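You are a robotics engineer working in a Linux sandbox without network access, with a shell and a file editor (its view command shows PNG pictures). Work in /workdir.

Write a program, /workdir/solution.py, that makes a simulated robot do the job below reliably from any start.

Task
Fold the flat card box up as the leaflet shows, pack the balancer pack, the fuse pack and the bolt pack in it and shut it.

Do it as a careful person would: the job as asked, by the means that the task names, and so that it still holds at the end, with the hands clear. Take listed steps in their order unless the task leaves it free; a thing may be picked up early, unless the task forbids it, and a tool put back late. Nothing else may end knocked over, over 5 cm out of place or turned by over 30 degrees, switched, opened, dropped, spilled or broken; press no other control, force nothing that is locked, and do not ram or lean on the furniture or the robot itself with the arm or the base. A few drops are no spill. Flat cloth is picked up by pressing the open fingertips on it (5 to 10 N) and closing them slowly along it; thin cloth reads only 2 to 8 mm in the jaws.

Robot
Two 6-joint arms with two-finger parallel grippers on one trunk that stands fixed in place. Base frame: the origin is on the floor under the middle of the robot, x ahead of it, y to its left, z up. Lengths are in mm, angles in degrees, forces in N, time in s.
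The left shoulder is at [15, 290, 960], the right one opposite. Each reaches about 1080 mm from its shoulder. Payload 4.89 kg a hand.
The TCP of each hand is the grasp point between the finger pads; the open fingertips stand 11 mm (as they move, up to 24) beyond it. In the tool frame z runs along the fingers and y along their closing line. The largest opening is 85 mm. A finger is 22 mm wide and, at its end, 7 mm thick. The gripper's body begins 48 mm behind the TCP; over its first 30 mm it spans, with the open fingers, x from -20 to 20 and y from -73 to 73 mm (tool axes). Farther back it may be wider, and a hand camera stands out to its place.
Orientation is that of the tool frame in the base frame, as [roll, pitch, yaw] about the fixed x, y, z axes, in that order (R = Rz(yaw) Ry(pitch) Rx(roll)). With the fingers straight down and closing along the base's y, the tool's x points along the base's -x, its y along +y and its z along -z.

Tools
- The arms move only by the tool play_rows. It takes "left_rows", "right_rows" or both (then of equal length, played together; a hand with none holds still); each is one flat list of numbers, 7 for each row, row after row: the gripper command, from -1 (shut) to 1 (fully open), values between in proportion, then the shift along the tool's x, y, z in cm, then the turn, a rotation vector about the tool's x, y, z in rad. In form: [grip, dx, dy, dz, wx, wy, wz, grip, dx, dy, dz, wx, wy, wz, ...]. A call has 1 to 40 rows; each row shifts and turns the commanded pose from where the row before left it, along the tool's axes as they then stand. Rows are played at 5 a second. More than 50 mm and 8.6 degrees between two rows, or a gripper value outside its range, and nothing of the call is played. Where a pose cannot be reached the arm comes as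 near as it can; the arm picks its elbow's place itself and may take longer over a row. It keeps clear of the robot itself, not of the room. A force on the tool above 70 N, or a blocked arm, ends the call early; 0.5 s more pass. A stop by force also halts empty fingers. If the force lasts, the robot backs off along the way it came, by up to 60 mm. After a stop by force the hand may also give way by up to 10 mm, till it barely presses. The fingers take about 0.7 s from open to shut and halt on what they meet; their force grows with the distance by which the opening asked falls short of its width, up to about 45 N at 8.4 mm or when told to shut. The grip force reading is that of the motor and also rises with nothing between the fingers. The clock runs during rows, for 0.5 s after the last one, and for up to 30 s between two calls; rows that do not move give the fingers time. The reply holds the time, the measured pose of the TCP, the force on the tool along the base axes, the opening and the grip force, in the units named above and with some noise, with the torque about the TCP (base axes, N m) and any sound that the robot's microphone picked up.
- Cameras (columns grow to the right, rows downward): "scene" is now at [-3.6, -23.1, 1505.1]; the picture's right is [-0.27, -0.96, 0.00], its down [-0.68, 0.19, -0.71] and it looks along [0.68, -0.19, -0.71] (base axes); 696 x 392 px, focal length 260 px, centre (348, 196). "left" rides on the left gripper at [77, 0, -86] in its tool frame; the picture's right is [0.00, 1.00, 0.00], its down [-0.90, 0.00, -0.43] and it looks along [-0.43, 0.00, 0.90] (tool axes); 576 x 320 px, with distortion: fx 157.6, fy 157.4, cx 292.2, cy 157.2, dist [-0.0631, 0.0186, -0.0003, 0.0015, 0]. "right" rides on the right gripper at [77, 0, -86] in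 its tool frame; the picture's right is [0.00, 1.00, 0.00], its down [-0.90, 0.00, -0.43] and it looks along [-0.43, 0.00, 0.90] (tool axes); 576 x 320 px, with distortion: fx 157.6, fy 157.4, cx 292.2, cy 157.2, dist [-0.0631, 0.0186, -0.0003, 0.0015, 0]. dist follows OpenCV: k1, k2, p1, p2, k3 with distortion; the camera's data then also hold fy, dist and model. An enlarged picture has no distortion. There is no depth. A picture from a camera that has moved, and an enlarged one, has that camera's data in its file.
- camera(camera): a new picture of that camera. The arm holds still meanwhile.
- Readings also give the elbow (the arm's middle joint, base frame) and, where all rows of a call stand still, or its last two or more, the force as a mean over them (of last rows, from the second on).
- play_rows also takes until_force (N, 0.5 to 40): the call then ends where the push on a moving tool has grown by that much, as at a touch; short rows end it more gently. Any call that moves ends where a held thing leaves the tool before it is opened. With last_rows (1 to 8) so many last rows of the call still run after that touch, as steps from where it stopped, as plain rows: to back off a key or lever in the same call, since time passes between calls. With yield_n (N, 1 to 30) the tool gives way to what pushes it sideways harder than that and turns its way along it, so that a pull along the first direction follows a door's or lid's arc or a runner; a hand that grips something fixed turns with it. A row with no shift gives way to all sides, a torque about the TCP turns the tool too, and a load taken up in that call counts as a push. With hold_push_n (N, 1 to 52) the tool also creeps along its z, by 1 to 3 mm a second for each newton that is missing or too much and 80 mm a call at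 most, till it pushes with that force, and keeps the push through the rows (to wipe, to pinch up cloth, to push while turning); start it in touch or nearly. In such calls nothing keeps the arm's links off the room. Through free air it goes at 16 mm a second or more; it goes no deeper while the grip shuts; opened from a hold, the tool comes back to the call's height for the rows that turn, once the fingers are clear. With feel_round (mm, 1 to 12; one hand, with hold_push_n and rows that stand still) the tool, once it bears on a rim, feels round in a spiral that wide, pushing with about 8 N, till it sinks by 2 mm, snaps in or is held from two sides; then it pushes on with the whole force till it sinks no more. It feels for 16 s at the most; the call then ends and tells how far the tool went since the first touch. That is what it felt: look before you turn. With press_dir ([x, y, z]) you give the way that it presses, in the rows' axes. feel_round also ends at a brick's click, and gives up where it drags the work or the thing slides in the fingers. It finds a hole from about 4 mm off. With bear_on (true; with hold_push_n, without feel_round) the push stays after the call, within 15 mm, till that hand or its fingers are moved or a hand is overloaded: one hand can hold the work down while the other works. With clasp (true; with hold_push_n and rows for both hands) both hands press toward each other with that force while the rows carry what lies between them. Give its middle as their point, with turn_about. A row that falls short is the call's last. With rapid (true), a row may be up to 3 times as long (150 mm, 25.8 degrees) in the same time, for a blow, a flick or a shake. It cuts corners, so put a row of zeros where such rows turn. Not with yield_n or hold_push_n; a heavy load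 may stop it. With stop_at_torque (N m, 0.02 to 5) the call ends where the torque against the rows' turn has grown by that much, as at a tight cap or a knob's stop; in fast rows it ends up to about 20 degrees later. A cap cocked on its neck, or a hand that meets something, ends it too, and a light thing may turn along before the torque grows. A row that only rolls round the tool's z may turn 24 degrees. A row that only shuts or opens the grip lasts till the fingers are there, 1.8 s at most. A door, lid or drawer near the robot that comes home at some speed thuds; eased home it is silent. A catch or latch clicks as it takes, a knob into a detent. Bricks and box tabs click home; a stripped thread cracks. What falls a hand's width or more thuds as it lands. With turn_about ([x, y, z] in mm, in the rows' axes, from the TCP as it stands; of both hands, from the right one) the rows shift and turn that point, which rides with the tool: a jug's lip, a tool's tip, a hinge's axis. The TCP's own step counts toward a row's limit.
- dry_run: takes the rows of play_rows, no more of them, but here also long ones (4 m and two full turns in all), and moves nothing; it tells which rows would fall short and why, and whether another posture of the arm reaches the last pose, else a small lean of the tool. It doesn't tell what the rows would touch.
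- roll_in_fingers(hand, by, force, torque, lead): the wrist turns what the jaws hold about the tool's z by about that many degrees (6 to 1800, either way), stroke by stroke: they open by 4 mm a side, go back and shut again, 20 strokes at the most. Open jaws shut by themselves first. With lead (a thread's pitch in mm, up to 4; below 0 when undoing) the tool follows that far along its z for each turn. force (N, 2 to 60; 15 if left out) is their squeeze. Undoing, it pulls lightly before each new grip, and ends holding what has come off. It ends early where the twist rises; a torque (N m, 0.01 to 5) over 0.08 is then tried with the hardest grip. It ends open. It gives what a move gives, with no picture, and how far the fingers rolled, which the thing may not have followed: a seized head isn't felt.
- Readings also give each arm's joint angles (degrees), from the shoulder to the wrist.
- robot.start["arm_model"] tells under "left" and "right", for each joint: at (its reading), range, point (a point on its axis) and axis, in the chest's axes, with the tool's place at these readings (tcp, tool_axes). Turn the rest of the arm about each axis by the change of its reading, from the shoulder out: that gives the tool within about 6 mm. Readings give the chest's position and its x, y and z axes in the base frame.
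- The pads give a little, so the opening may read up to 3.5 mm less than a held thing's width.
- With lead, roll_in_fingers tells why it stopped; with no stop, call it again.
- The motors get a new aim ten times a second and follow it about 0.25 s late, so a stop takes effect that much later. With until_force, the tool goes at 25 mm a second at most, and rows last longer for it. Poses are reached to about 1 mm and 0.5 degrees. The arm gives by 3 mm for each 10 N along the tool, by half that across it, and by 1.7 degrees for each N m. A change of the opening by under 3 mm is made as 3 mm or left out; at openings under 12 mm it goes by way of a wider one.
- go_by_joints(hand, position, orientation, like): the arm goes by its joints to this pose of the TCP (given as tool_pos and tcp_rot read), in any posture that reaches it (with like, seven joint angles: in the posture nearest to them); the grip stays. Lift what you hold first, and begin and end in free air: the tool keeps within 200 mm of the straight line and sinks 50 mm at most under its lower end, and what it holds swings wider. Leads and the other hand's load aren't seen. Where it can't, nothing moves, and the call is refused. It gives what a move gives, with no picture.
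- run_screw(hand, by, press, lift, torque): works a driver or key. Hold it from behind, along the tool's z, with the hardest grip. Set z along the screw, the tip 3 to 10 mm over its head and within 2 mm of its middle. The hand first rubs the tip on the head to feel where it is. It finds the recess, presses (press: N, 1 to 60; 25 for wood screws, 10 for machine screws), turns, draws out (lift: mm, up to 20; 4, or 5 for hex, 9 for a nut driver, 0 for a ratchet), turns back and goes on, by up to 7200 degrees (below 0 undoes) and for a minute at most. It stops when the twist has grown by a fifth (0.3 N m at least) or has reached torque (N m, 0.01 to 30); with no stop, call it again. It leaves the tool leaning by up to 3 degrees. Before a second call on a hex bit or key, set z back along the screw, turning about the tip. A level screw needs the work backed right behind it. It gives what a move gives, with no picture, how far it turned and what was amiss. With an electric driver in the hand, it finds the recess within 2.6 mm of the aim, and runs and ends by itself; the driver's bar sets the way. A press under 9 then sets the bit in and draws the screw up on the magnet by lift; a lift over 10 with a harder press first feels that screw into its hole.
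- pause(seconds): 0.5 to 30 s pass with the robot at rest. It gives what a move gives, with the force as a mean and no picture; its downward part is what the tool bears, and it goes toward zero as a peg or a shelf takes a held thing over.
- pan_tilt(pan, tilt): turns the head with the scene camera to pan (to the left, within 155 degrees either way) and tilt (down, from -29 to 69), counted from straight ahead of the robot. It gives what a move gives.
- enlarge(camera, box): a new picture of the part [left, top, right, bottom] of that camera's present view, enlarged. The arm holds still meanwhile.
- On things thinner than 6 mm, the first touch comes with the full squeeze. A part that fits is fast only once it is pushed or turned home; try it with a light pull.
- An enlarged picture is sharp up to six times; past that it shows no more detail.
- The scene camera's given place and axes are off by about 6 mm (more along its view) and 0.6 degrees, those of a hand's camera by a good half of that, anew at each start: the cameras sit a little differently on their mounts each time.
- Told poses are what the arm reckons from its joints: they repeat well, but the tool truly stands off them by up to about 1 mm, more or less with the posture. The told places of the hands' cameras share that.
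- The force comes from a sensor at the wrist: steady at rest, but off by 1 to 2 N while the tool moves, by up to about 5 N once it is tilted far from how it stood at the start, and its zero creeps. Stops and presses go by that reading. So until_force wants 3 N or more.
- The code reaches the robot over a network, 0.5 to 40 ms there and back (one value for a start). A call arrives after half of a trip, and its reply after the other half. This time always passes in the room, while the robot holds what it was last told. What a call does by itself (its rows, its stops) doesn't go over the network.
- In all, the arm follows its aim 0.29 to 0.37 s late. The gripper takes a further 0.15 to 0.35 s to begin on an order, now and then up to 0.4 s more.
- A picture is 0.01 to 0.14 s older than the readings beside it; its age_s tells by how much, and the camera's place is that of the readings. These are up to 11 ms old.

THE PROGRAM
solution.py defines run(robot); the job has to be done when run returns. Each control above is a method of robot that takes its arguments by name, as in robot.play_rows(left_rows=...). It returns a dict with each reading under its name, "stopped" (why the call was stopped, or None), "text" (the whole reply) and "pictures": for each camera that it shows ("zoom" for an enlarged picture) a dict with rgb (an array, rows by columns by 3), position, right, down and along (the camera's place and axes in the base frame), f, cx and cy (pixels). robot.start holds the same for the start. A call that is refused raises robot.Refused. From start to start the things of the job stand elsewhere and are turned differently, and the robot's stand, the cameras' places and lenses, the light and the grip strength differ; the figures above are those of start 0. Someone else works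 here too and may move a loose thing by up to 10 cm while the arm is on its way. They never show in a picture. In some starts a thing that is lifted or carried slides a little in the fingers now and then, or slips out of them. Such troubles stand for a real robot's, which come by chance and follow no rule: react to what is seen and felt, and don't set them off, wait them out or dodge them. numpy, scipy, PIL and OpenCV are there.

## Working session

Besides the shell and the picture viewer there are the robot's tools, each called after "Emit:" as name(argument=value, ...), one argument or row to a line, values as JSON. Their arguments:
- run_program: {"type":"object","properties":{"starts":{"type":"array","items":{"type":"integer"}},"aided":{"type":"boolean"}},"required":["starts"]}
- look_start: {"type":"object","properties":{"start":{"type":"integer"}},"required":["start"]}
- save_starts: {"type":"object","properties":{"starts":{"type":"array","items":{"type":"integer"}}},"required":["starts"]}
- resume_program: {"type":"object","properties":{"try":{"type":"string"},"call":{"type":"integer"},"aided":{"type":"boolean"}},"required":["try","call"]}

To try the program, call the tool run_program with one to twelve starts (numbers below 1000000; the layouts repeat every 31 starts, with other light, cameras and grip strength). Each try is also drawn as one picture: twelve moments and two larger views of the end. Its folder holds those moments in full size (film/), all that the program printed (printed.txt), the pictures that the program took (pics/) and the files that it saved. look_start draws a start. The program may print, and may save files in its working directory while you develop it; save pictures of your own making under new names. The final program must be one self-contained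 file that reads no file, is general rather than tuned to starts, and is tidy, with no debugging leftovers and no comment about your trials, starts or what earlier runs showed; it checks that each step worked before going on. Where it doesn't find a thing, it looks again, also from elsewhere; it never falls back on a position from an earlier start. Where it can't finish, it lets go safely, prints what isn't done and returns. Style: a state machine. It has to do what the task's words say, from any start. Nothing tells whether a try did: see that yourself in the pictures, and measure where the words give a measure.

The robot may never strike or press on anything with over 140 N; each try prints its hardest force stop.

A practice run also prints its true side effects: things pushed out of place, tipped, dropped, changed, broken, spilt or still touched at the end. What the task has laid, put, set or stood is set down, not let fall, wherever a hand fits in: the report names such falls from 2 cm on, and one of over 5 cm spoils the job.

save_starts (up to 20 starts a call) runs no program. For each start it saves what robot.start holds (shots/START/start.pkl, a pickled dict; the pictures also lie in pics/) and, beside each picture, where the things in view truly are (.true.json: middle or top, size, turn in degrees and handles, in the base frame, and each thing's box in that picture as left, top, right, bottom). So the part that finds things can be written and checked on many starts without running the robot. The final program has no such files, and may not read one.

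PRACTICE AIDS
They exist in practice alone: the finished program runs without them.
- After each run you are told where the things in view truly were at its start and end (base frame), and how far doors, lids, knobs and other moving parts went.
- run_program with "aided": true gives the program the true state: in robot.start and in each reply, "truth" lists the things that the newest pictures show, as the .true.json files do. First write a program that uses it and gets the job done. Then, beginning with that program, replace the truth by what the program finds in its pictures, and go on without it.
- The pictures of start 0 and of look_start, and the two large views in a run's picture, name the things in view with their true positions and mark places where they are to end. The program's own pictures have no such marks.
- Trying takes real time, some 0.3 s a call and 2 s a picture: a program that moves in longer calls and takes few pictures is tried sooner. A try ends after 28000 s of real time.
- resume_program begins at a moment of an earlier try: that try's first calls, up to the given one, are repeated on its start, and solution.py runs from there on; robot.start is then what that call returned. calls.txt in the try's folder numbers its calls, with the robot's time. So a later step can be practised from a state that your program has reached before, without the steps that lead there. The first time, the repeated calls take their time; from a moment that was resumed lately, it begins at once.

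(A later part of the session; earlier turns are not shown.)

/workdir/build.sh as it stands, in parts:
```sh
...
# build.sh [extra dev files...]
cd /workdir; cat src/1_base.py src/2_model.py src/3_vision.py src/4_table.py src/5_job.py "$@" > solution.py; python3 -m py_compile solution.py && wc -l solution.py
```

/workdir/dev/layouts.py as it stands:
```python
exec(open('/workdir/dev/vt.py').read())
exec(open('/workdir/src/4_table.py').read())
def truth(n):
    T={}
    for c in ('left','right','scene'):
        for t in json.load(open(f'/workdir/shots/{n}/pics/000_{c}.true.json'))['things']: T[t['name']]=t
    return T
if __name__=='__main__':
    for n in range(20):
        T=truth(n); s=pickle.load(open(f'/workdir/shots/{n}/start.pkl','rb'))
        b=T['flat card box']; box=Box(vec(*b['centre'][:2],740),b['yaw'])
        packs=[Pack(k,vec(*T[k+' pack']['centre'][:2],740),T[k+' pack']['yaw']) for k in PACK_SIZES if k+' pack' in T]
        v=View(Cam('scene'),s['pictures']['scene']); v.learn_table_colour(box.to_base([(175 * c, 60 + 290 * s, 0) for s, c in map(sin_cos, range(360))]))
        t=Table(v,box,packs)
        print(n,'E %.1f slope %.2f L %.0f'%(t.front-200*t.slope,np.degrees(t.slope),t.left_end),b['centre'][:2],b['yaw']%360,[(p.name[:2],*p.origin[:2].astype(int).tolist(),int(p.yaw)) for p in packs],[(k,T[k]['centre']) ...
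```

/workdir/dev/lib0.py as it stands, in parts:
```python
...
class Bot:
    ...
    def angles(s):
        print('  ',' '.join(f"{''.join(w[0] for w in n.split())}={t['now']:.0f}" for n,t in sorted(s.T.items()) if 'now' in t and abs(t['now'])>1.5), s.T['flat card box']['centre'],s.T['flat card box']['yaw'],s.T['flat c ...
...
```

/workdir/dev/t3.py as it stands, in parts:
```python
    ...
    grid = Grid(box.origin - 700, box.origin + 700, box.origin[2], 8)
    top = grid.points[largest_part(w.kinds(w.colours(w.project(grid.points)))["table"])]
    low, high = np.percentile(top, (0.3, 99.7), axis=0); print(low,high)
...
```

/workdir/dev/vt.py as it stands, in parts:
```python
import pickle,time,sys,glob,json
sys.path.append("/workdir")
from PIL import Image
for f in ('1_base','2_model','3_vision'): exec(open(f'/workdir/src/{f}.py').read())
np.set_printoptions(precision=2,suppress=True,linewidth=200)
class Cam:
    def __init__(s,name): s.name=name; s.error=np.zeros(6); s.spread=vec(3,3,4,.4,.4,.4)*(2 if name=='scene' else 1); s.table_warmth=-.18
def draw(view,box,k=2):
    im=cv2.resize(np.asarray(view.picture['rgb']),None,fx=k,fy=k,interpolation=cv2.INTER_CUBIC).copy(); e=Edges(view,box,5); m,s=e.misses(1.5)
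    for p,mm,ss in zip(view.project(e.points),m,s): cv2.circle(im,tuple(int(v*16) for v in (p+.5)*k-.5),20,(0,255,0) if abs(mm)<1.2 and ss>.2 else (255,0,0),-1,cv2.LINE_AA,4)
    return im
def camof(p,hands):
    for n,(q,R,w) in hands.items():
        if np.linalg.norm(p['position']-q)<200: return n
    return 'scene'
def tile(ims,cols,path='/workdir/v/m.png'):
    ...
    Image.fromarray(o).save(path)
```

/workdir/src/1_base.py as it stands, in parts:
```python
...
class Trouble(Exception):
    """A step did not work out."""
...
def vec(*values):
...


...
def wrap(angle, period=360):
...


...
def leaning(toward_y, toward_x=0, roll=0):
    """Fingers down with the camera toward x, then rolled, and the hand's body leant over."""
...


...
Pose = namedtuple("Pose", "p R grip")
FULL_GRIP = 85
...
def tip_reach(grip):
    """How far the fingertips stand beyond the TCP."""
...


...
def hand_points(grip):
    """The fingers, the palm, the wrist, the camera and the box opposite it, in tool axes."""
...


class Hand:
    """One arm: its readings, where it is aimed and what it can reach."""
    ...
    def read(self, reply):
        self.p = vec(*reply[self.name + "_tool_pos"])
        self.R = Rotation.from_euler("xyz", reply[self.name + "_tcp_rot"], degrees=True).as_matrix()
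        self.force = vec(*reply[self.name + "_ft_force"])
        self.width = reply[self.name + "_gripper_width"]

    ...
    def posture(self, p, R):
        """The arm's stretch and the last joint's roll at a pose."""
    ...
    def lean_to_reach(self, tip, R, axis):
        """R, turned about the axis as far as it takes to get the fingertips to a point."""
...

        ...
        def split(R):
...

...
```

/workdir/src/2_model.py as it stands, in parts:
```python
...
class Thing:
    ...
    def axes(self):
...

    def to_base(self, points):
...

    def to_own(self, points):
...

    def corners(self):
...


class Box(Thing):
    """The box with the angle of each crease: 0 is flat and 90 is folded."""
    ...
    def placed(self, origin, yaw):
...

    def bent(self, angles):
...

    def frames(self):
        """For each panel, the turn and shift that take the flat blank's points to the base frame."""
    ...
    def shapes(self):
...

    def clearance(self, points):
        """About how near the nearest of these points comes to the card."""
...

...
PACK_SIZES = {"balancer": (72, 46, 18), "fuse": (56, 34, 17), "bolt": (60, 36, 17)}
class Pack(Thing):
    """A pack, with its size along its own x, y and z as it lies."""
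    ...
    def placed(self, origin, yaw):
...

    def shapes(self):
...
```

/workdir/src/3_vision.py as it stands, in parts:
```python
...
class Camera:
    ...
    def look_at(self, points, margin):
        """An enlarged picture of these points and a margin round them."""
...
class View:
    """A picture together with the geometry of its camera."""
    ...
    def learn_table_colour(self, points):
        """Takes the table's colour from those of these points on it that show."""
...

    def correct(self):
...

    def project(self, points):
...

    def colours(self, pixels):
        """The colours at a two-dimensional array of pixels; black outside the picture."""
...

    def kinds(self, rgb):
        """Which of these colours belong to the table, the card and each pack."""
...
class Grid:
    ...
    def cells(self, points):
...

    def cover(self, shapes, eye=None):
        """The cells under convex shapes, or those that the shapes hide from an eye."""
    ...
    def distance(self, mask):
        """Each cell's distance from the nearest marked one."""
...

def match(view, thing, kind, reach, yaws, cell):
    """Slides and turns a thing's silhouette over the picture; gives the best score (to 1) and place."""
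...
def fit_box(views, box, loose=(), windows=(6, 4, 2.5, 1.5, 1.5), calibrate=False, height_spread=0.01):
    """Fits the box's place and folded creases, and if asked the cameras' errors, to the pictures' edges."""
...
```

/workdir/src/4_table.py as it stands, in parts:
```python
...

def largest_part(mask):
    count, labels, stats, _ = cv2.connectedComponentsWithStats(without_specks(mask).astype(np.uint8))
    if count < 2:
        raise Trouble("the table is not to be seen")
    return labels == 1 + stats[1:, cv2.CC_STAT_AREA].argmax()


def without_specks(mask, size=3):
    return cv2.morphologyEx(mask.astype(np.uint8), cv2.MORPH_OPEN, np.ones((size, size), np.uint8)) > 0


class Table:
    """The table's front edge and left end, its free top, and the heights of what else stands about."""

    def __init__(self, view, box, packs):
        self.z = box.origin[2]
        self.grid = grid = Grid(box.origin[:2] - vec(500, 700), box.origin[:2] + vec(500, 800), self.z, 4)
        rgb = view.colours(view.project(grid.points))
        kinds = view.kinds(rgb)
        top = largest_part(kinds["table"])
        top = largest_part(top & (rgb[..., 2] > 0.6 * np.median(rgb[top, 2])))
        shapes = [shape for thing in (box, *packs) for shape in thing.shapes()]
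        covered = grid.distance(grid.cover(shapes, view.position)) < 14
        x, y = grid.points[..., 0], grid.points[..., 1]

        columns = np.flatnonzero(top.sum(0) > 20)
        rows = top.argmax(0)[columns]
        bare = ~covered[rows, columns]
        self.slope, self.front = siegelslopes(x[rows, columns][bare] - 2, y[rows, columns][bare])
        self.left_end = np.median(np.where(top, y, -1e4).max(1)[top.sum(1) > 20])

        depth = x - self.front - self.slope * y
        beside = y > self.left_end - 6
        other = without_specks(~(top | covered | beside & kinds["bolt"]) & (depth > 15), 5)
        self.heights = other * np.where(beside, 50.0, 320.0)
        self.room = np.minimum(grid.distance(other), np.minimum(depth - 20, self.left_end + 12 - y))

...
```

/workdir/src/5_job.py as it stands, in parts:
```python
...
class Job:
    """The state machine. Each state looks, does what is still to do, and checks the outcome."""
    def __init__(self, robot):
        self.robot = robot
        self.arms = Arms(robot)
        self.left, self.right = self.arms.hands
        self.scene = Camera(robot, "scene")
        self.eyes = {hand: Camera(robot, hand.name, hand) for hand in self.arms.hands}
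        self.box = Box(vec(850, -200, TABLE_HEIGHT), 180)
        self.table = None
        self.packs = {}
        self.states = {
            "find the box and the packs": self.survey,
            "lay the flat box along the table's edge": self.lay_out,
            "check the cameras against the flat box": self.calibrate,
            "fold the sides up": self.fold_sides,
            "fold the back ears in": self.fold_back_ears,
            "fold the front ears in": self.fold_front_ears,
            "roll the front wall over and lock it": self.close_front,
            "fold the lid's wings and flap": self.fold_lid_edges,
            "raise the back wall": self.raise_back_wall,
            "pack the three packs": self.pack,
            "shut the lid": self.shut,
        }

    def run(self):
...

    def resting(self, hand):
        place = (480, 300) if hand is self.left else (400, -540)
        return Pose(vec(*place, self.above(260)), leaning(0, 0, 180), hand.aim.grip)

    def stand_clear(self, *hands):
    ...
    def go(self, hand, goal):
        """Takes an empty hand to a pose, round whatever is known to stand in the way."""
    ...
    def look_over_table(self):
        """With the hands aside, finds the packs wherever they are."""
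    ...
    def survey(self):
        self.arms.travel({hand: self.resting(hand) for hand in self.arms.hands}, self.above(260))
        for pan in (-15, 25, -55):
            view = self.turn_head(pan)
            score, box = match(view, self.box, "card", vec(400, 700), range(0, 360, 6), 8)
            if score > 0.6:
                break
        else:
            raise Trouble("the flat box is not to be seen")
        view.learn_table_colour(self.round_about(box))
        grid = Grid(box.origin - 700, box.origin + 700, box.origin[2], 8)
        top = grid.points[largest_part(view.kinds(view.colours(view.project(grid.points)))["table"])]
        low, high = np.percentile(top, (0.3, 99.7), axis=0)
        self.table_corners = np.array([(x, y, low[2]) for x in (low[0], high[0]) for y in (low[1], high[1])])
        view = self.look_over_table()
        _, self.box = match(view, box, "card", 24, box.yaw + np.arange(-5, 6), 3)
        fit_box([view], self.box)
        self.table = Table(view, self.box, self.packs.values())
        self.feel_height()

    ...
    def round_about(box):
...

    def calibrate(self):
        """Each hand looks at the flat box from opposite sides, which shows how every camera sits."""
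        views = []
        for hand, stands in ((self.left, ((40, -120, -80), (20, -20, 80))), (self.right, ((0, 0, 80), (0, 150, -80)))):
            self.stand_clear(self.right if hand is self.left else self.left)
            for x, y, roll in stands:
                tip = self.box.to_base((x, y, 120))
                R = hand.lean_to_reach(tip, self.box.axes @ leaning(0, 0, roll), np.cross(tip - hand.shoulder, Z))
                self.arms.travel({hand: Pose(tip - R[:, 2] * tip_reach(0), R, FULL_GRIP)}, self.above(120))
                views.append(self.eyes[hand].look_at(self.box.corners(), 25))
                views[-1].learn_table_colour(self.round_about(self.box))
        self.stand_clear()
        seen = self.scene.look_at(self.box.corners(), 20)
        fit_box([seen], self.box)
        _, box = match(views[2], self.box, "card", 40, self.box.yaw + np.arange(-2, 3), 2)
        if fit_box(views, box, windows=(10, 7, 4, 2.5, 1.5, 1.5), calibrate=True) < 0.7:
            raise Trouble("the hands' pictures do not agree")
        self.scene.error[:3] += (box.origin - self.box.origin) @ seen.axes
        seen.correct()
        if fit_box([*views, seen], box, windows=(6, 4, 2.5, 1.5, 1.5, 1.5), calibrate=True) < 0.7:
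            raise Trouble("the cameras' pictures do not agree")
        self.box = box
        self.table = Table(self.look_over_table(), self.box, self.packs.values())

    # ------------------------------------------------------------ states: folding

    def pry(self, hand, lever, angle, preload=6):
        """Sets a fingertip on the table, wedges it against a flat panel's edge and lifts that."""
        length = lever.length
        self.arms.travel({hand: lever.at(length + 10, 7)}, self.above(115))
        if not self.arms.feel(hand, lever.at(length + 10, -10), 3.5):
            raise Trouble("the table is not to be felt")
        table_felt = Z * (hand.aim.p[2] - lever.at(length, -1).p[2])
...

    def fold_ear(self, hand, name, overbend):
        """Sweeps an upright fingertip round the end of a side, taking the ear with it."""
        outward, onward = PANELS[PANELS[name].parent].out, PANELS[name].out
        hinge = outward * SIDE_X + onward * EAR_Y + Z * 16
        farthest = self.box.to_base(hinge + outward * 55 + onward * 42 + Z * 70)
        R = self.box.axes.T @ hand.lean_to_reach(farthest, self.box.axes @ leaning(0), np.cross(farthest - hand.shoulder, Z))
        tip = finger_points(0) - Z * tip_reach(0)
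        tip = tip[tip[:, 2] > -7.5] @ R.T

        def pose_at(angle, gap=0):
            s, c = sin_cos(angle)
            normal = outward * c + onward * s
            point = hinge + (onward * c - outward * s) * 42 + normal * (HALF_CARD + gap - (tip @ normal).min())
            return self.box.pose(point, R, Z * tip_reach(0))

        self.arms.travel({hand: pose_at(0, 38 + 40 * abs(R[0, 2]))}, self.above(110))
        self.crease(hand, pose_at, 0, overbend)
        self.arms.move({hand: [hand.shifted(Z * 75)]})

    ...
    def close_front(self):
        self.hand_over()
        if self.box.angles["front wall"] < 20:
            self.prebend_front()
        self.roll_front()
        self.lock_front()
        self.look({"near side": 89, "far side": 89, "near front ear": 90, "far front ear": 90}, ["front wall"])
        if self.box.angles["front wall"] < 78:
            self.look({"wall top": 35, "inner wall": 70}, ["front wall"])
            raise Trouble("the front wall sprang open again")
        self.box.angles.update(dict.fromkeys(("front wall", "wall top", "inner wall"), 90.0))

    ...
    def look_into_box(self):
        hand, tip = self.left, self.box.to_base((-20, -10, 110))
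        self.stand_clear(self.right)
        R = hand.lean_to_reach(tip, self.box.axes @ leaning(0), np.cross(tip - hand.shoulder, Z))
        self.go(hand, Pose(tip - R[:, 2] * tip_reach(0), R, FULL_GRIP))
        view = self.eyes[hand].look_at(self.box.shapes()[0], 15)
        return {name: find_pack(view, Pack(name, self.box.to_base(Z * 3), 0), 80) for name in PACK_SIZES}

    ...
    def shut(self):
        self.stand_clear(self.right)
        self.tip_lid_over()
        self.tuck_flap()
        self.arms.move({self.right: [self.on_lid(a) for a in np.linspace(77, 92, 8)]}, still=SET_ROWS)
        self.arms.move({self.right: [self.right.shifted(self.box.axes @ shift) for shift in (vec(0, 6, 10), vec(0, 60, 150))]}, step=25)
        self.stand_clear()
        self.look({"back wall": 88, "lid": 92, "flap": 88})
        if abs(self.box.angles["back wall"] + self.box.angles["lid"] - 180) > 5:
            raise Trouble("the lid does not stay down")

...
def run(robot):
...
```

View /workdir/v/m.png

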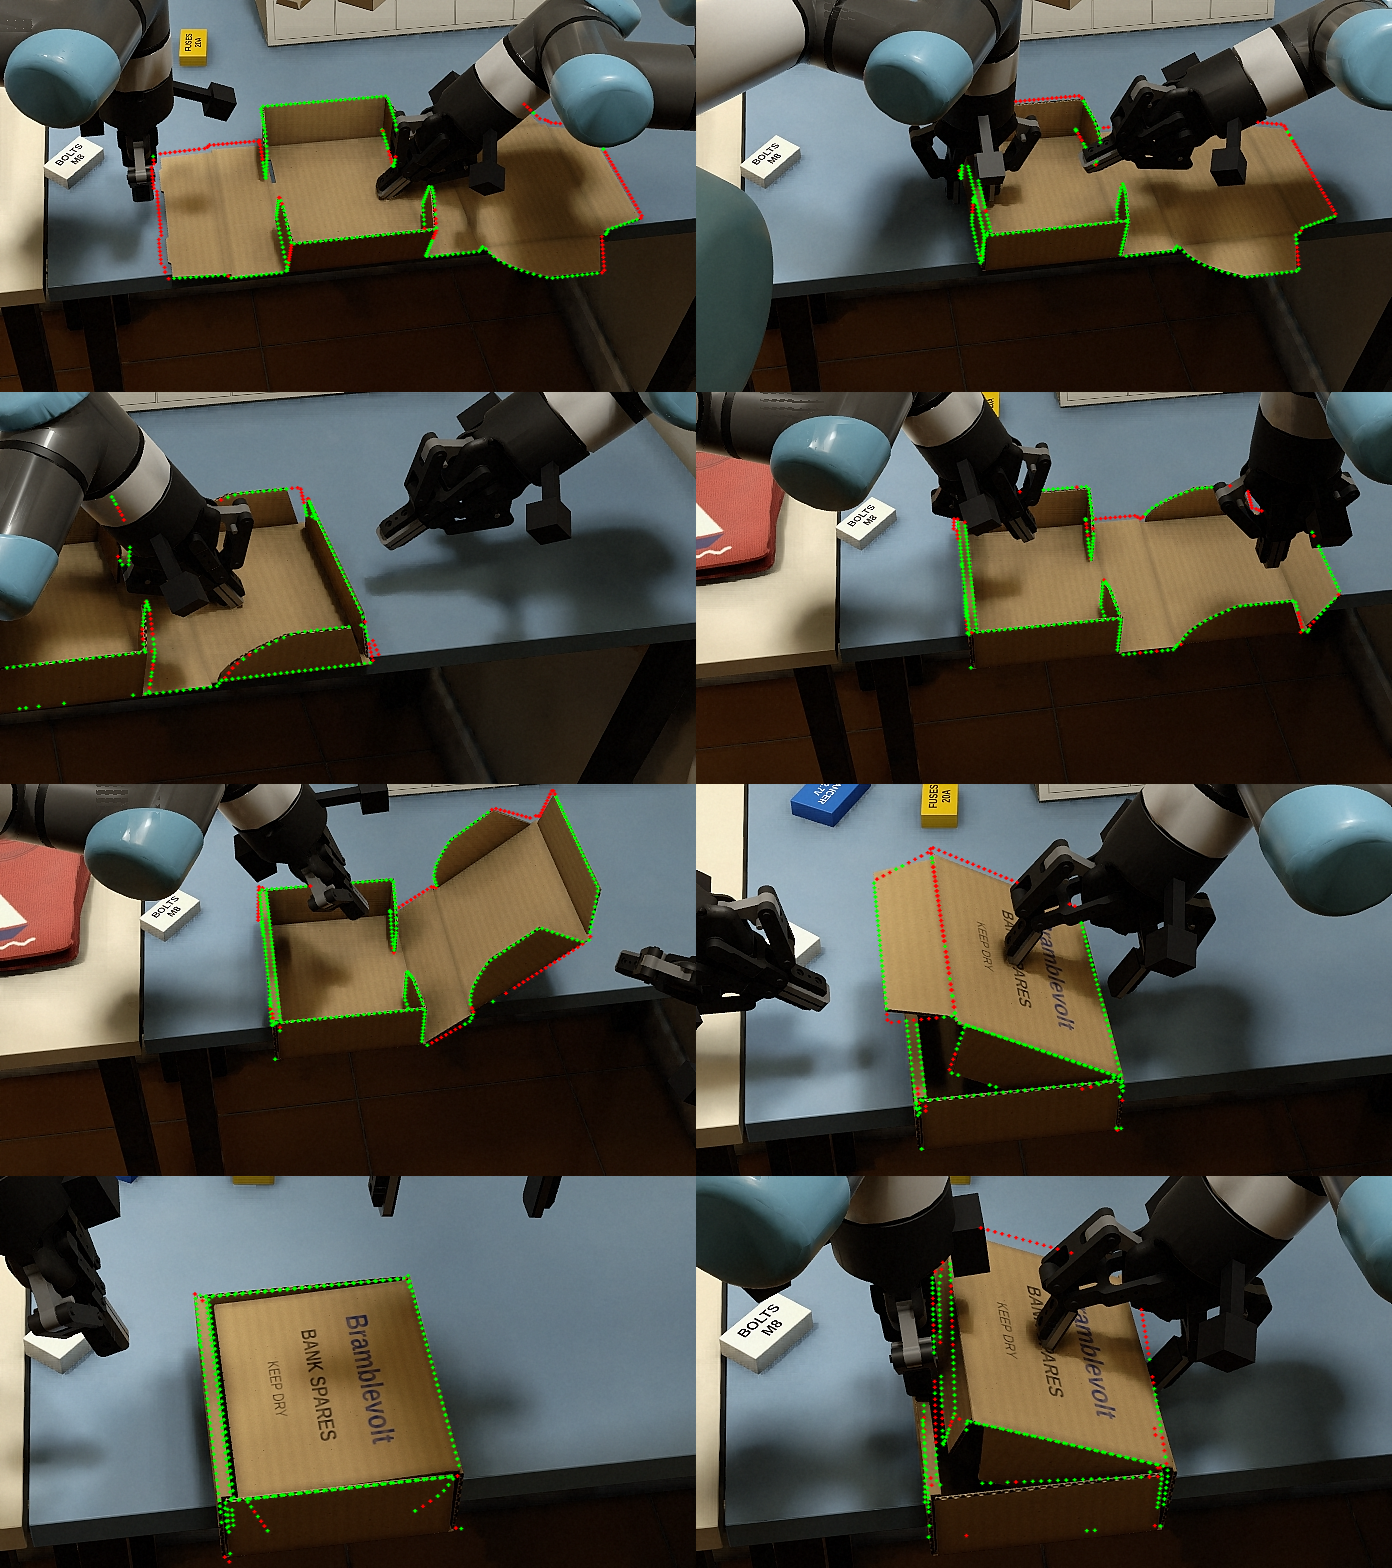

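```bash
cd /workdir && cat > /tmp/a.py <<'EOF'
exec(open('/workdir/dev/layouts.py').read().split("if __name__")[0])
ims=[]
for n in (2,10,19):
    log=pickle.load(open(f'/workdir/runs/036_start{n}/log.pkl','rb')); T=truth(n)
    pic=[l for l in log if l[0]=='table'][0][1]; wide=log[0][1]
    cam=Cam('scene'); 
    w=View(cam,wide); score,box=match(w,Box(vec(850,-200,740),180),'card',vec(400,700),range(0,360,6),8)
    w.learn_table_colour(box.to_base([(175 * c, 60 + 290 * s, 0) for s, c in map(sin_cos, range(360))]))
    for p in (wide,pic):
        v=View(cam,p); o=np.array(p['rgb']).copy(); k=v.kinds(v.rgb); o[k['table']]=o[k['table']]//2+np.uint8([0,127,0]); ims.append(o)
tile(ims,2)
EOF
python3 /tmp/a.py
```

```text
(no output)
```

View /workdir/v/m.png

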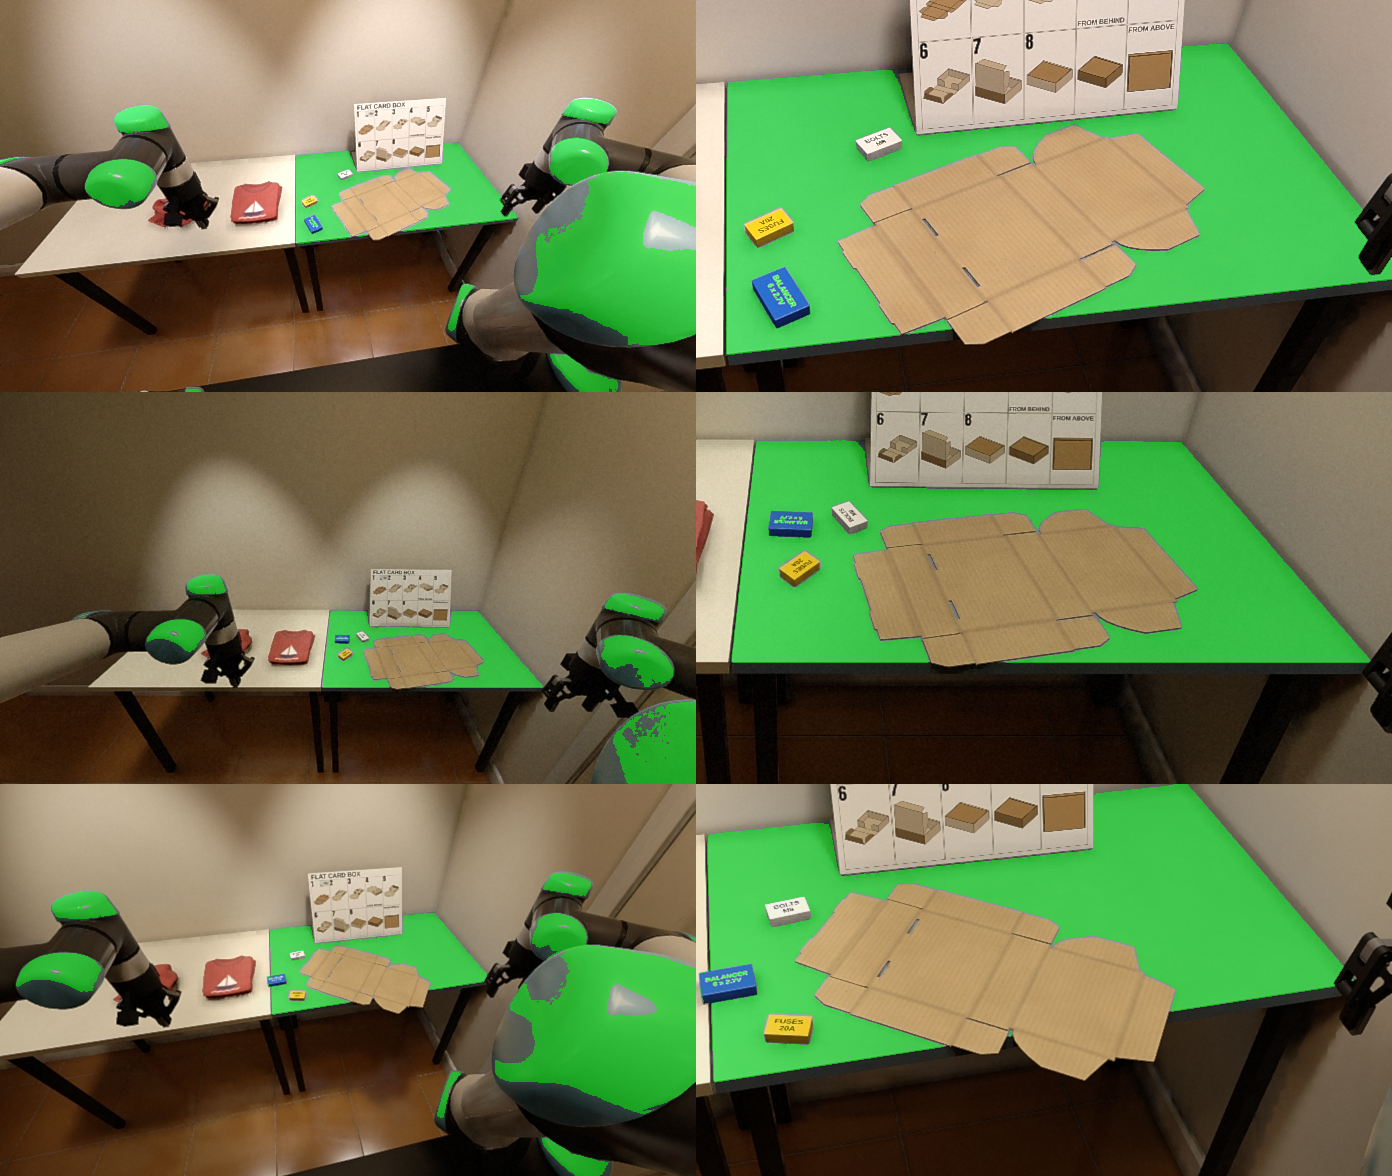

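```bash
cd /workdir && python3 - <<'EOF'
import re
p='src/4_table.py'; s=open(p).read()
a=s.index('def largest_part'); b=s.index('def without_specks')
s=s[:a]+s[b:]
s=s.replace('''class Table:''','''def table_top(view, grid, box):
    """The cells where the top of the table that the box lies on shows."""
    rgb = view.colours(view.project(grid.points))
    top, by_box = view.kinds(rgb)["table"], grid.distance(grid.cover(box.shapes(), view.position)) < 25
    if (top & by_box).sum() < 30:
        raise Trouble("the table is not to be seen")
    top = without_specks(top & (rgb[..., 2] > 0.6 * np.median(rgb[top & by_box, 2])))
    labels = cv2.connectedComponents((top | by_box).astype(np.uint8))[1]
    return top & (labels == labels[grid.cells(box.origin)])


class Table:''')
s=s.replace('''        rgb = view.colours(view.project(grid.points))
        kinds = view.kinds(rgb)
        top = largest_part(kinds["table"])
        top = largest_part(top & (rgb[..., 2] > 0.6 * np.median(rgb[top, 2])))
''','''        top, white = table_top(view, grid, box), view.kinds(view.colours(view.project(grid.points)))["bolt"]
''').replace('beside & kinds["bolt"]','beside & white')
open(p,'w').write(s)
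p='src/5_job.py'; s=open(p).read()
s=s.replace('grid.points[largest_part(view.kinds(view.colours(view.project(grid.points)))["table"])]','grid.points[table_top(view, grid, box)]')
open(p,'w').write(s)
p='dev/t3.py'; s=open(p).read()
s=s.replace('largest_part(w.kinds(w.colours(w.project(grid.points)))["table"])','table_top(w,grid,box)')
open(p,'w').write(s)
EOF
python3 dev/t3.py
```

```text
2 wide 0.77 [ 706. -252.  740.] 198 [715.0, -257.0, 741.0] 201.0 0.1 -0.21512166
[ 566. -760.  740.] [1102.   88.  740.]
   balancer (array([633.,  29., 740.]), np.float64(20.0), (72, 46, 18)) [639.0, 29.0, 749.0] 22.0 0.2
   fuse (array([752.,  38., 740.]), np.float64(114.0), (56, 34, 17)) [761.0, 38.0, 748.0] 116.0 0.1
   bolt (array([ 906., -129.,  740.]), np.float64(113.0), (60, 36, 17)) [914.0, -130.0, 748.0] 113.0 0.0
0.9328666 [ 708.94 -255.24  740.  ] 200.54961110834034
  E 562.9418410023465 0.0 92.76464265092841
10 wide 0.8 [ 794. -284.  740.] 192 [820.0, -282.0, 741.0] 189.0 0.1 -0.21476164
[ 646. -768.  740.] [1182.   88.  740.]
   balancer (array([922.,  19., 740.]), np.float64(89.0), (72, 46, 18)) [944.0, 20.0, 749.0] 87.0 0.2
   fuse (array([817.,   5., 740.]), np.float64(140.0), (56, 34, 17)) [838.0, 4.0, 748.0] 135.0 0.1
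   bolt (array([940., -81., 740.]), np.float64(28.5), (60, 36, 17)) [962.0, -80.0, 748.0] 29.0 0.0
0.9676203 [ 799.54 -281.38  740.  ] 188.70057679119657
  E 649.787935606289 0.3525927505444171 94.61575223953741
19 wide 0.74 [ 818. -204.  740.] 144 [827.0, -224.0, 741.0] 145.0 0.1 -0.1603541
[ 662. -744.  740.] [1206.  104.  740.]
   balancer (array([828.,  86., 740.]), np.float64(94.5), (72, 46, 18)) [830.0, 72.0, 749.0] 94.0 0.2
   fuse (array([726.,  13., 740.]), np.float64(76.0), (56, 34, 17)) [730.0, -1.0, 748.0] 75.0 0.1
   bolt (array([968.,  -4., 740.]), np.float64(97.0), (60, 36, 17)) [970.0, -20.0, 748.0] 98.0 0.0
0.94630146 [ 823.53 -207.35  740.  ] 144.52956737247467
  E 666.3111220641237 0.4182173687086301 108.65220561838134
```

View /workdir/v/m.png

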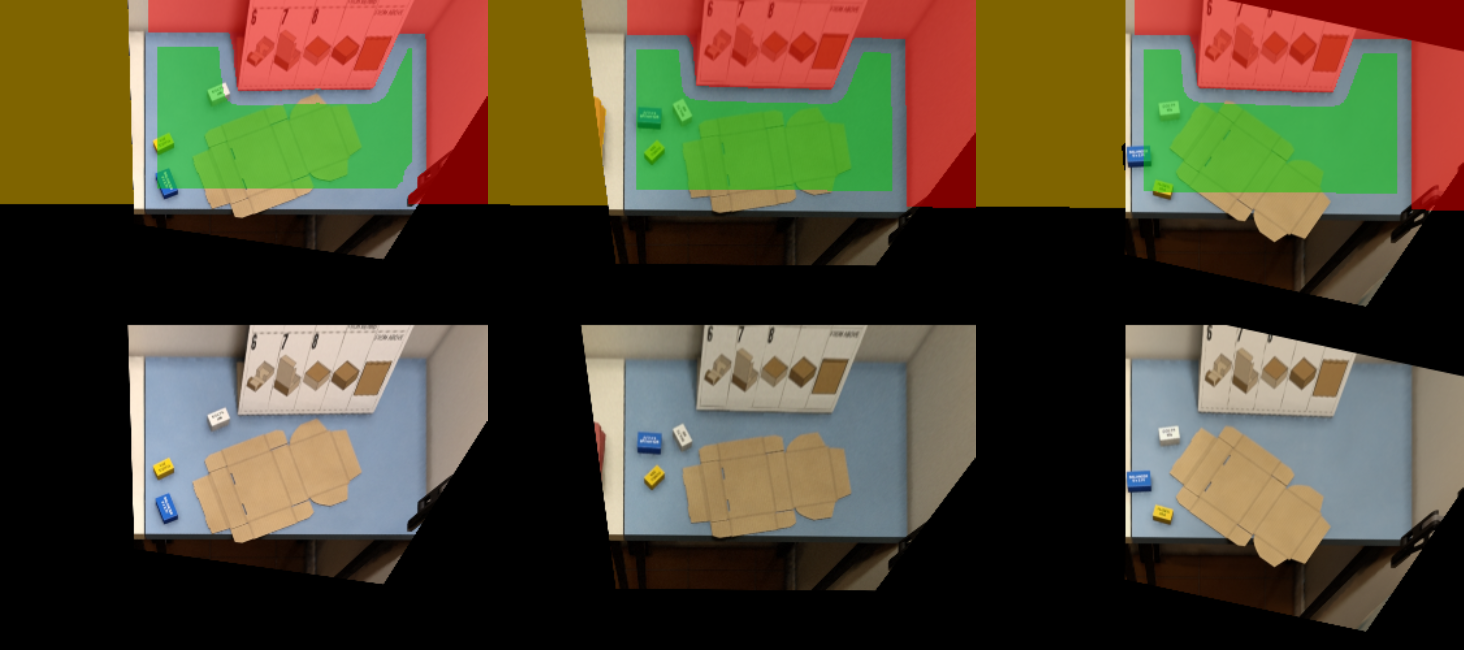

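```bash
cd /workdir && python3 - <<'EOF'
p='src/5_job.py'; s=open(p).read()
s=s.replace('''            "lay the flat box along the table's edge": self.lay_out,
            "check the cameras against the flat box": self.calibrate,
''','''            "check the head's camera against the flat box": lambda: self.calibrate(self.right),
            "lay the flat box along the table's edge": self.lay_out,
            "check all cameras against the flat box": lambda: self.calibrate(self.right, self.left),
''')
a=s.index('    def calibrate(self):'); b=s.index('    # ------------------------------------------------------------ states: folding')
s=s[:a]+'''    def calibrate(self, *hands):
        """Each hand looks at the flat box from opposite sides, which shows how every camera sits."""
        stands = {self.left: ((40, -120, -80), (20, -20, 80)), self.right: ((30, 0, 80), (30, 150, -80))}
        views = []
        for hand in hands:
            self.stand_clear(self.other(hand))
            for x, y, roll in stands[hand]:
                self.go(hand, self.hovering(hand, (x, y, 120), roll))
                views.append(self.eyes[hand].look_at(self.box.corners(), 25))
                views[-1].learn_table_colour(self.round_about(self.box))
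        self.stand_clear()
        seen = self.scene.look_at(self.box.corners(), 20)
        fit_box([seen], self.box)
        _, box = match(views[0], self.box, "card", 40, self.box.yaw + np.arange(-2, 3), 2)
        if fit_box(views, box, windows=(10, 7, 4, 2.5, 1.5, 1.5), calibrate=True) < 0.7:
            raise Trouble("the hands' pictures do not agree")
        self.scene.error[:3] += (box.origin - self.box.origin) @ seen.axes
        seen.correct()
        if fit_box([*views, seen], box, windows=(6, 4, 2.5, 1.5, 1.5, 1.5), calibrate=True) < 0.7:
            raise Trouble("the cameras' pictures do not agree")
        self.box = box
        self.table = Table(self.look_over_table(), self.box, self.packs.values())

'''+s[b:]
s=s.replace('''    def resting(self, hand):''','''    def other(self, hand):
        return self.right if hand is self.left else self.left

    def hovering(self, hand, point, roll=0):
        """The open hand over a point of the box, as upright as its reach allows."""
        tip = self.box.to_base(point)
        R = hand.lean_to_reach(tip, self.box.axes @ leaning(0, 0, roll), np.cross(tip - hand.shoulder, Z))
        return Pose(tip - R[:, 2] * tip_reach(0), R, FULL_GRIP)

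    def resting(self, hand):''')
s=s.replace('self.stand_clear(self.right if hand is self.left else self.left)','self.stand_clear(self.other(hand))')
s=s.replace('''        hand, tip = self.left, self.box.to_base((-20, -10, 110))
        self.stand_clear(self.right)
        R = hand.lean_to_reach(tip, self.box.axes @ leaning(0), np.cross(tip - hand.shoulder, Z))
        self.go(hand, Pose(tip - R[:, 2] * tip_reach(0), R, FULL_GRIP))
        view = self.eyes[hand].look_at''','''        self.stand_clear(self.right)
        self.go(self.left, self.hovering(self.left, (-20, -10, 110)))
        view = self.eyes[self.left].look_at''')
open(p,'w').write(s)
EOF
cat > dev/fake.py <<'EOF'
# kinematic stand-in: python3 dev/fake.py START...   (reach, hand-hand, hand-table, wall checks; crude renderer; scripted physics)
exec(open('/workdir/dev/layouts.py').read().split("if __name__")[0]); exec(open('/workdir/src/5_job.py').read())
from scipy.spatial import cKDTree
import inspect,traceback
EL={0:(560,100),1:(660,50),2:(560,100),3:(660,0),4:(610,100),5:(660,100),6:(660,50),7:(560,100),8:(710,0),9:(610,100),10:(660,100),11:(660,50),12:(610,50),13:(660,0),14:(560,50),15:(610,0),16:(610,100),17:(610,50),18:(610,100),19:(660,100)}
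class Refused(Exception): pass
class Fake:
    Refused=Refused
    def __init__(s,n):
        T=truth(n); s.start=pickle.load(open(f'/workdir/shots/{n}/start.pkl','rb')); s.E,s.L=EL[n]
        b=T['flat card box']; s.box=Box(vec(*b['centre'][:2],740),b['yaw']%360)
        s.packs={k:Pack(k,vec(*T[k+' pack']['centre'][:2],740),T[k+' pack']['yaw']) for k in PACK_SIZES}
        s.h={k:[Hand(k,s.start).p,Hand(k,s.start).R,85.,np.zeros(3),None] for k in('left','right')}
        s.mount={k:{q:s.h[k][1].T@(vec(*s.start['pictures'][k][q])-s.h[k][0]*(q=='position')) for q in('position','right','down','along')} for k in s.h}
        s.t=0; s.notes={}; s.calls=0; s.pics=0; s.trace=[]
    def where(s): return '/'.join(f.function for f in inspect.stack(0)[::-1] if f.function in vars(Job) and f.function!='run')
    def note(s,k,v,w):
        if (w,k) not in s.notes or abs(v)>abs(s.notes[w,k]): s.notes[w,k]=v
    def reply(s,**k):
        r=dict(stopped=None,text='',pictures={})
        for n,(p,R,w,F,_) in s.h.items():
            r[n+'_tool_pos']=list(p); r[n+'_tcp_rot']=list(Rotation.from_matrix(R).as_euler('xyz',degrees=True)); r[n+'_ft_force']=list(F); r[n+'_gripper_width']=w
        return {**r,**k}
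    def play_rows(s,left_rows=None,right_rows=None,until_force=None,hold_push_n=None,**k):
        rows={n:np.reshape(r,(-1,7)) for n,r in(('left',left_rows),('right',right_rows)) if r}; N={len(r) for r in rows.values()}
        assert len(N)==1 and 1<=max(N)<=40; s.calls+=1; s.t+=.5; w=s.where()
        for i in range(max(N)):
            s.t+=.2; P={}
            for n,r in rows.items():
                h=s.h[n]; assert np.linalg.norm(r[i,1:4])<=5 and np.degrees(np.linalg.norm(r[i,4:]))<=8.6 and abs(r[i,0])<=1,r[i]
                h[0]=h[0]+h[1]@r[i,1:4]*10; h[1]=h[1]@Rotation.from_rotvec(r[i,4:]).as_matrix(); g=(r[i,0]+1)*42.5; h[3]=Z*(hold_push_n or 0)
                if h[4] and g>h[4][3]: h[4]=None
                for q in s.packs.values():
                    if not h[4] and 'pick_up' in w and np.linalg.norm(q.origin+Z*9-h[0]-h[1][:,2]*20)<20:
                        wd=np.ptp(q.corners()@h[1][:,1])
                        if g<wd: h[4]=(q,h[1].T@(q.origin-h[0]),h[1].T@q.axes,wd)
                h[2]=h[4][3]-.5 if h[4] else g
                if h[4]: q=h[4][0]; q.origin=h[0]+h[1]@h[4][1]; A=h[1]@h[4][2]; q.yaw=np.degrees(np.arctan2(A[1,0],A[0,0]))
                st,ro=Hand(n,s.start).posture(h[0],h[1])
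                if st>811: s.note(n+' stretch',st,w)
                if abs(ro)>170: s.note(n+' roll',ro,w)
            for n,h in s.h.items():
                P[n]=h[0]+hand_points(h[2])@h[1].T
                if n not in rows: continue
                body=P[n][hand_points(h[2])[:,2]<-30]; over=body[body[:,0]>s.E-2]
                if len(over) and over[:,2].min()<748: s.note(n+' table',748-over[:,2].min(),w)
                c=s.box.clearance(body)
                if c<3: s.note(n+' box',3-c,w)
                Q=P[n]; c=np.maximum(s.E+365+(Q[:,2]-740)*.25-Q[:,0],np.maximum(Q[:,1]-(s.L-270),s.L-720-Q[:,1])).min()
                if c<15: s.note(n+' leaflet',15-c,w)
                c=np.maximum(np.maximum(s.L+25-Q[:,1],Q[:,2]-783),abs(Q[:,0]-s.E-230)-100).min()
                if c<5: s.note(n+' shirt',5-c,w)
                for q in s.packs.values():
                    c=(np.abs(q.to_own(Q)-Z*9)-vec(*q.size)/2).max(1).min()
                    if c<3 and 'carry' not in w: s.note(n+' '+q.name,3-c,w)
                y=(h[0]-242*h[1][:,2])[1]
                if y<s.L-970+250: s.note(n+' wall',s.L-720-y,w)
            d=cKDTree(P['left']).query(P['right'],distance_upper_bound=30)[0].min()
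            if d<20: s.note('hands',20-d,w)
            s.trace.append((w,{n:(h[0],h[1],h[2]) for n,h in s.h.items()},s.box.bent({})))
            if until_force:
                n=list(rows)[0]; h=s.h[n]; low=P[n][P[n][:,2].argmin()]
                if h[4]: low=h[4][0].origin
                floor=743 if Box(s.box.origin,s.box.yaw).clearance(vec(*low[:2],741.5)[None])<0 else 740
                if low[2]<floor-.8:
                    if h[4]: h[4][0].origin[2]=floor
                    return s.reply(stopped='touch')
        return s.reply(heard='click, click' if 'lock_front' in w else '')
    def shot(s,camera,box=None):
        p=dict(s.start['pictures'][camera]); H,W=p['rgb'].shape[:2]; s.pics+=1
        if camera in s.h: p.update({q:s.h[camera][1]@v+s.h[camera][0]*(q=='position') for q,v in s.mount[camera].items()})
        if box:
            k=min(W/(box[2]-box[0]),H/(box[3]-box[1])); p['f']*=k; p['cx']=(p['cx']-(box[0]+box[2])/2)*k+W/2; p['cy']=(p['cy']-(box[1]+box[3])/2)*k+H/2
        im=np.full((H,W,3),(40,18,8),np.uint8); p['rgb']=im; v=View(Cam(camera),p)
        def poly(P,col,line=False,hull=False):
            P=np.array(P,float); d=(P-v.position)@v.axes[:,2]-15; Q=[]
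            for i in range(len(P)):
                j=(i+1)%len(P)
                if d[i]>0: Q.append(P[i])
                if d[i]*d[j]<0: Q.append(P[i]+(P[j]-P[i])*d[i]/(d[i]-d[j]))
            if len(Q)<3: return
            uv=np.rint(v.project(np.array(Q))*16).astype(np.int32)
            if hull: uv=cv2.convexHull(uv)
            cv2.fillPoly(im,[uv],col,cv2.LINE_AA,4)
            if line: cv2.polylines(im,[uv],True,tuple(.7*c for c in col),1,cv2.LINE_AA,4)
        E,L=s.E,s.L; rect=lambda a,b,c,d,z=740:[(a,c,z),(b,c,z),(b,d,z),(a,d,z)]
        poly(rect(E,E+550,L-870,L),(120,135,148)); poly(rect(E,E+550,L+3,L+900),(190,185,175)); poly(rect(E+130,E+330,L+25,L+200,783),(170,60,55))
        poly([(E+365,L-270,740),(E+365,L-720,740),(E+440,L-720,1040),(E+440,L-270,1040)],(180,172,165))
        faces=[(S,tuple(vec(160,125,88)*(.75+.25*abs(R[2,2]))),True,False) for S,(R,_) in zip(s.box.shapes(),s.box.frames().values())]
        faces+=[(q.corners(),dict(balancer=(30,70,160),fuse=(200,160,30),bolt=(200,195,185))[q.name],False,True) for q in s.packs.values()]
        for f in sorted(faces,key=lambda f:(f[0][:,2].max()>745,-np.linalg.norm(f[0].mean(0)-v.position))): poly(*f)
        return p
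    def camera(s,camera): return s.reply(pictures={camera:s.shot(camera)})
    def enlarge(s,camera,box): return s.reply(pictures={'zoom':s.shot(camera,box)})
    def pan_tilt(s,pan,tilt): return s.reply()
def script(job,F):
    def hook(name,after,before=None):
        f=getattr(job,name)
        def g(*a,**k):
            if before: before(*a)
            r=f(*a,**k); after(*a); return r
        setattr(job,name,g)
    A=lambda **k: F.box.angles.update({n.replace('_',' '):v for n,v in k.items()})
    def slide(goal,*a): F.box=F.box.placed(F.box.origin+.93*(goal.origin-job.box.origin)*vec(1,1,0),F.box.yaw+.9*wrap(goal.yaw-job.box.yaw))
    hook('slide',slide)
    hook('fold_up',lambda n,*a:F.box.angles.update({n:82 if 'side' in n else 91}))
    hook('fold_ear',lambda h,n,*a:F.box.angles.update({n:95 if 'back' in n else 84}))
    hook('pry',lambda h,l,*a:A(wall_top=30,inner_wall=5) if h.name=='left' else A(flap=50) if l.out[1]>.5 else 0)
    hook('roll_front',lambda:A(front_wall=90,wall_top=90,inner_wall=90,near_side=89,far_side=89,near_front_ear=90,far_front_ear=90))
    def look(expected=None,check=()):
        if expected and 'back wall' in expected: F.box.angles.update(expected)
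    hook('look',lambda *a:0,look)
    hook('tuck_flap',lambda:A(lid=77,flap=90))
if __name__=='__main__':
    for n in map(int,sys.argv[1:]):
        F=Fake(n); job=Job(F); script(job,F); t0=time.time(); print('=== start',n,EL[n])
        try: job.run()
        except Exception: traceback.print_exc(-4)
        print('robot %d s, %d calls, %d pictures, cpu %d s'%(F.t,F.calls,F.pics,time.time()-t0))
        by={}
        for (w,k),v in F.notes.items(): by.setdefault(w,[]).append('%s %d'%(k,round(v)))
        for w,v in by.items(): print('  ',w,':',', '.join(v))
        pickle.dump([(w,h,(b.origin,b.yaw,b.angles)) for w,h,b in F.trace],open('/tmp/trace.pkl','wb'))
EOF
sed -i "s|for f in ('1_base','2_model','3_vision'): exec(open(f'/workdir/src/{f}.py').read())|def load(f): exec(compile(open(f'/workdir/src/{f}.py').read(),f'/workdir/src/{f}.py','exec'),globals())\nfor f in ('1_base','2_model','3_vision'): load(f)|" dev/vt.py
sed -i "s|exec(open('/workdir/src/4_table.py').read())|load('4_table')|" dev/layouts.py
sed -i "s|exec(open('/workdir/src/5_job.py').read())|load('5_job')|" dev/fake.py
timeout 500 python3 dev/fake.py 9
```

```text
=== start 9 (610, 100)
Could not pack the three packs: the packs do not come to lie in the box
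Could not pack the three packs: the packs do not come to lie in the box
Could not pack the three packs: the packs do not come to lie in the box
Could not pack the three packs: the packs do not come to lie in the box
Not done: pack the three packs; shut the lid
robot 1253 s, 734 calls, 262 pictures, cpu 45 s
   close_front/lock_front : hands 18
   fold_lid_edges/bring_to/slide : left box 4
   raise_back_wall/bring_to/slide : left box 4
```

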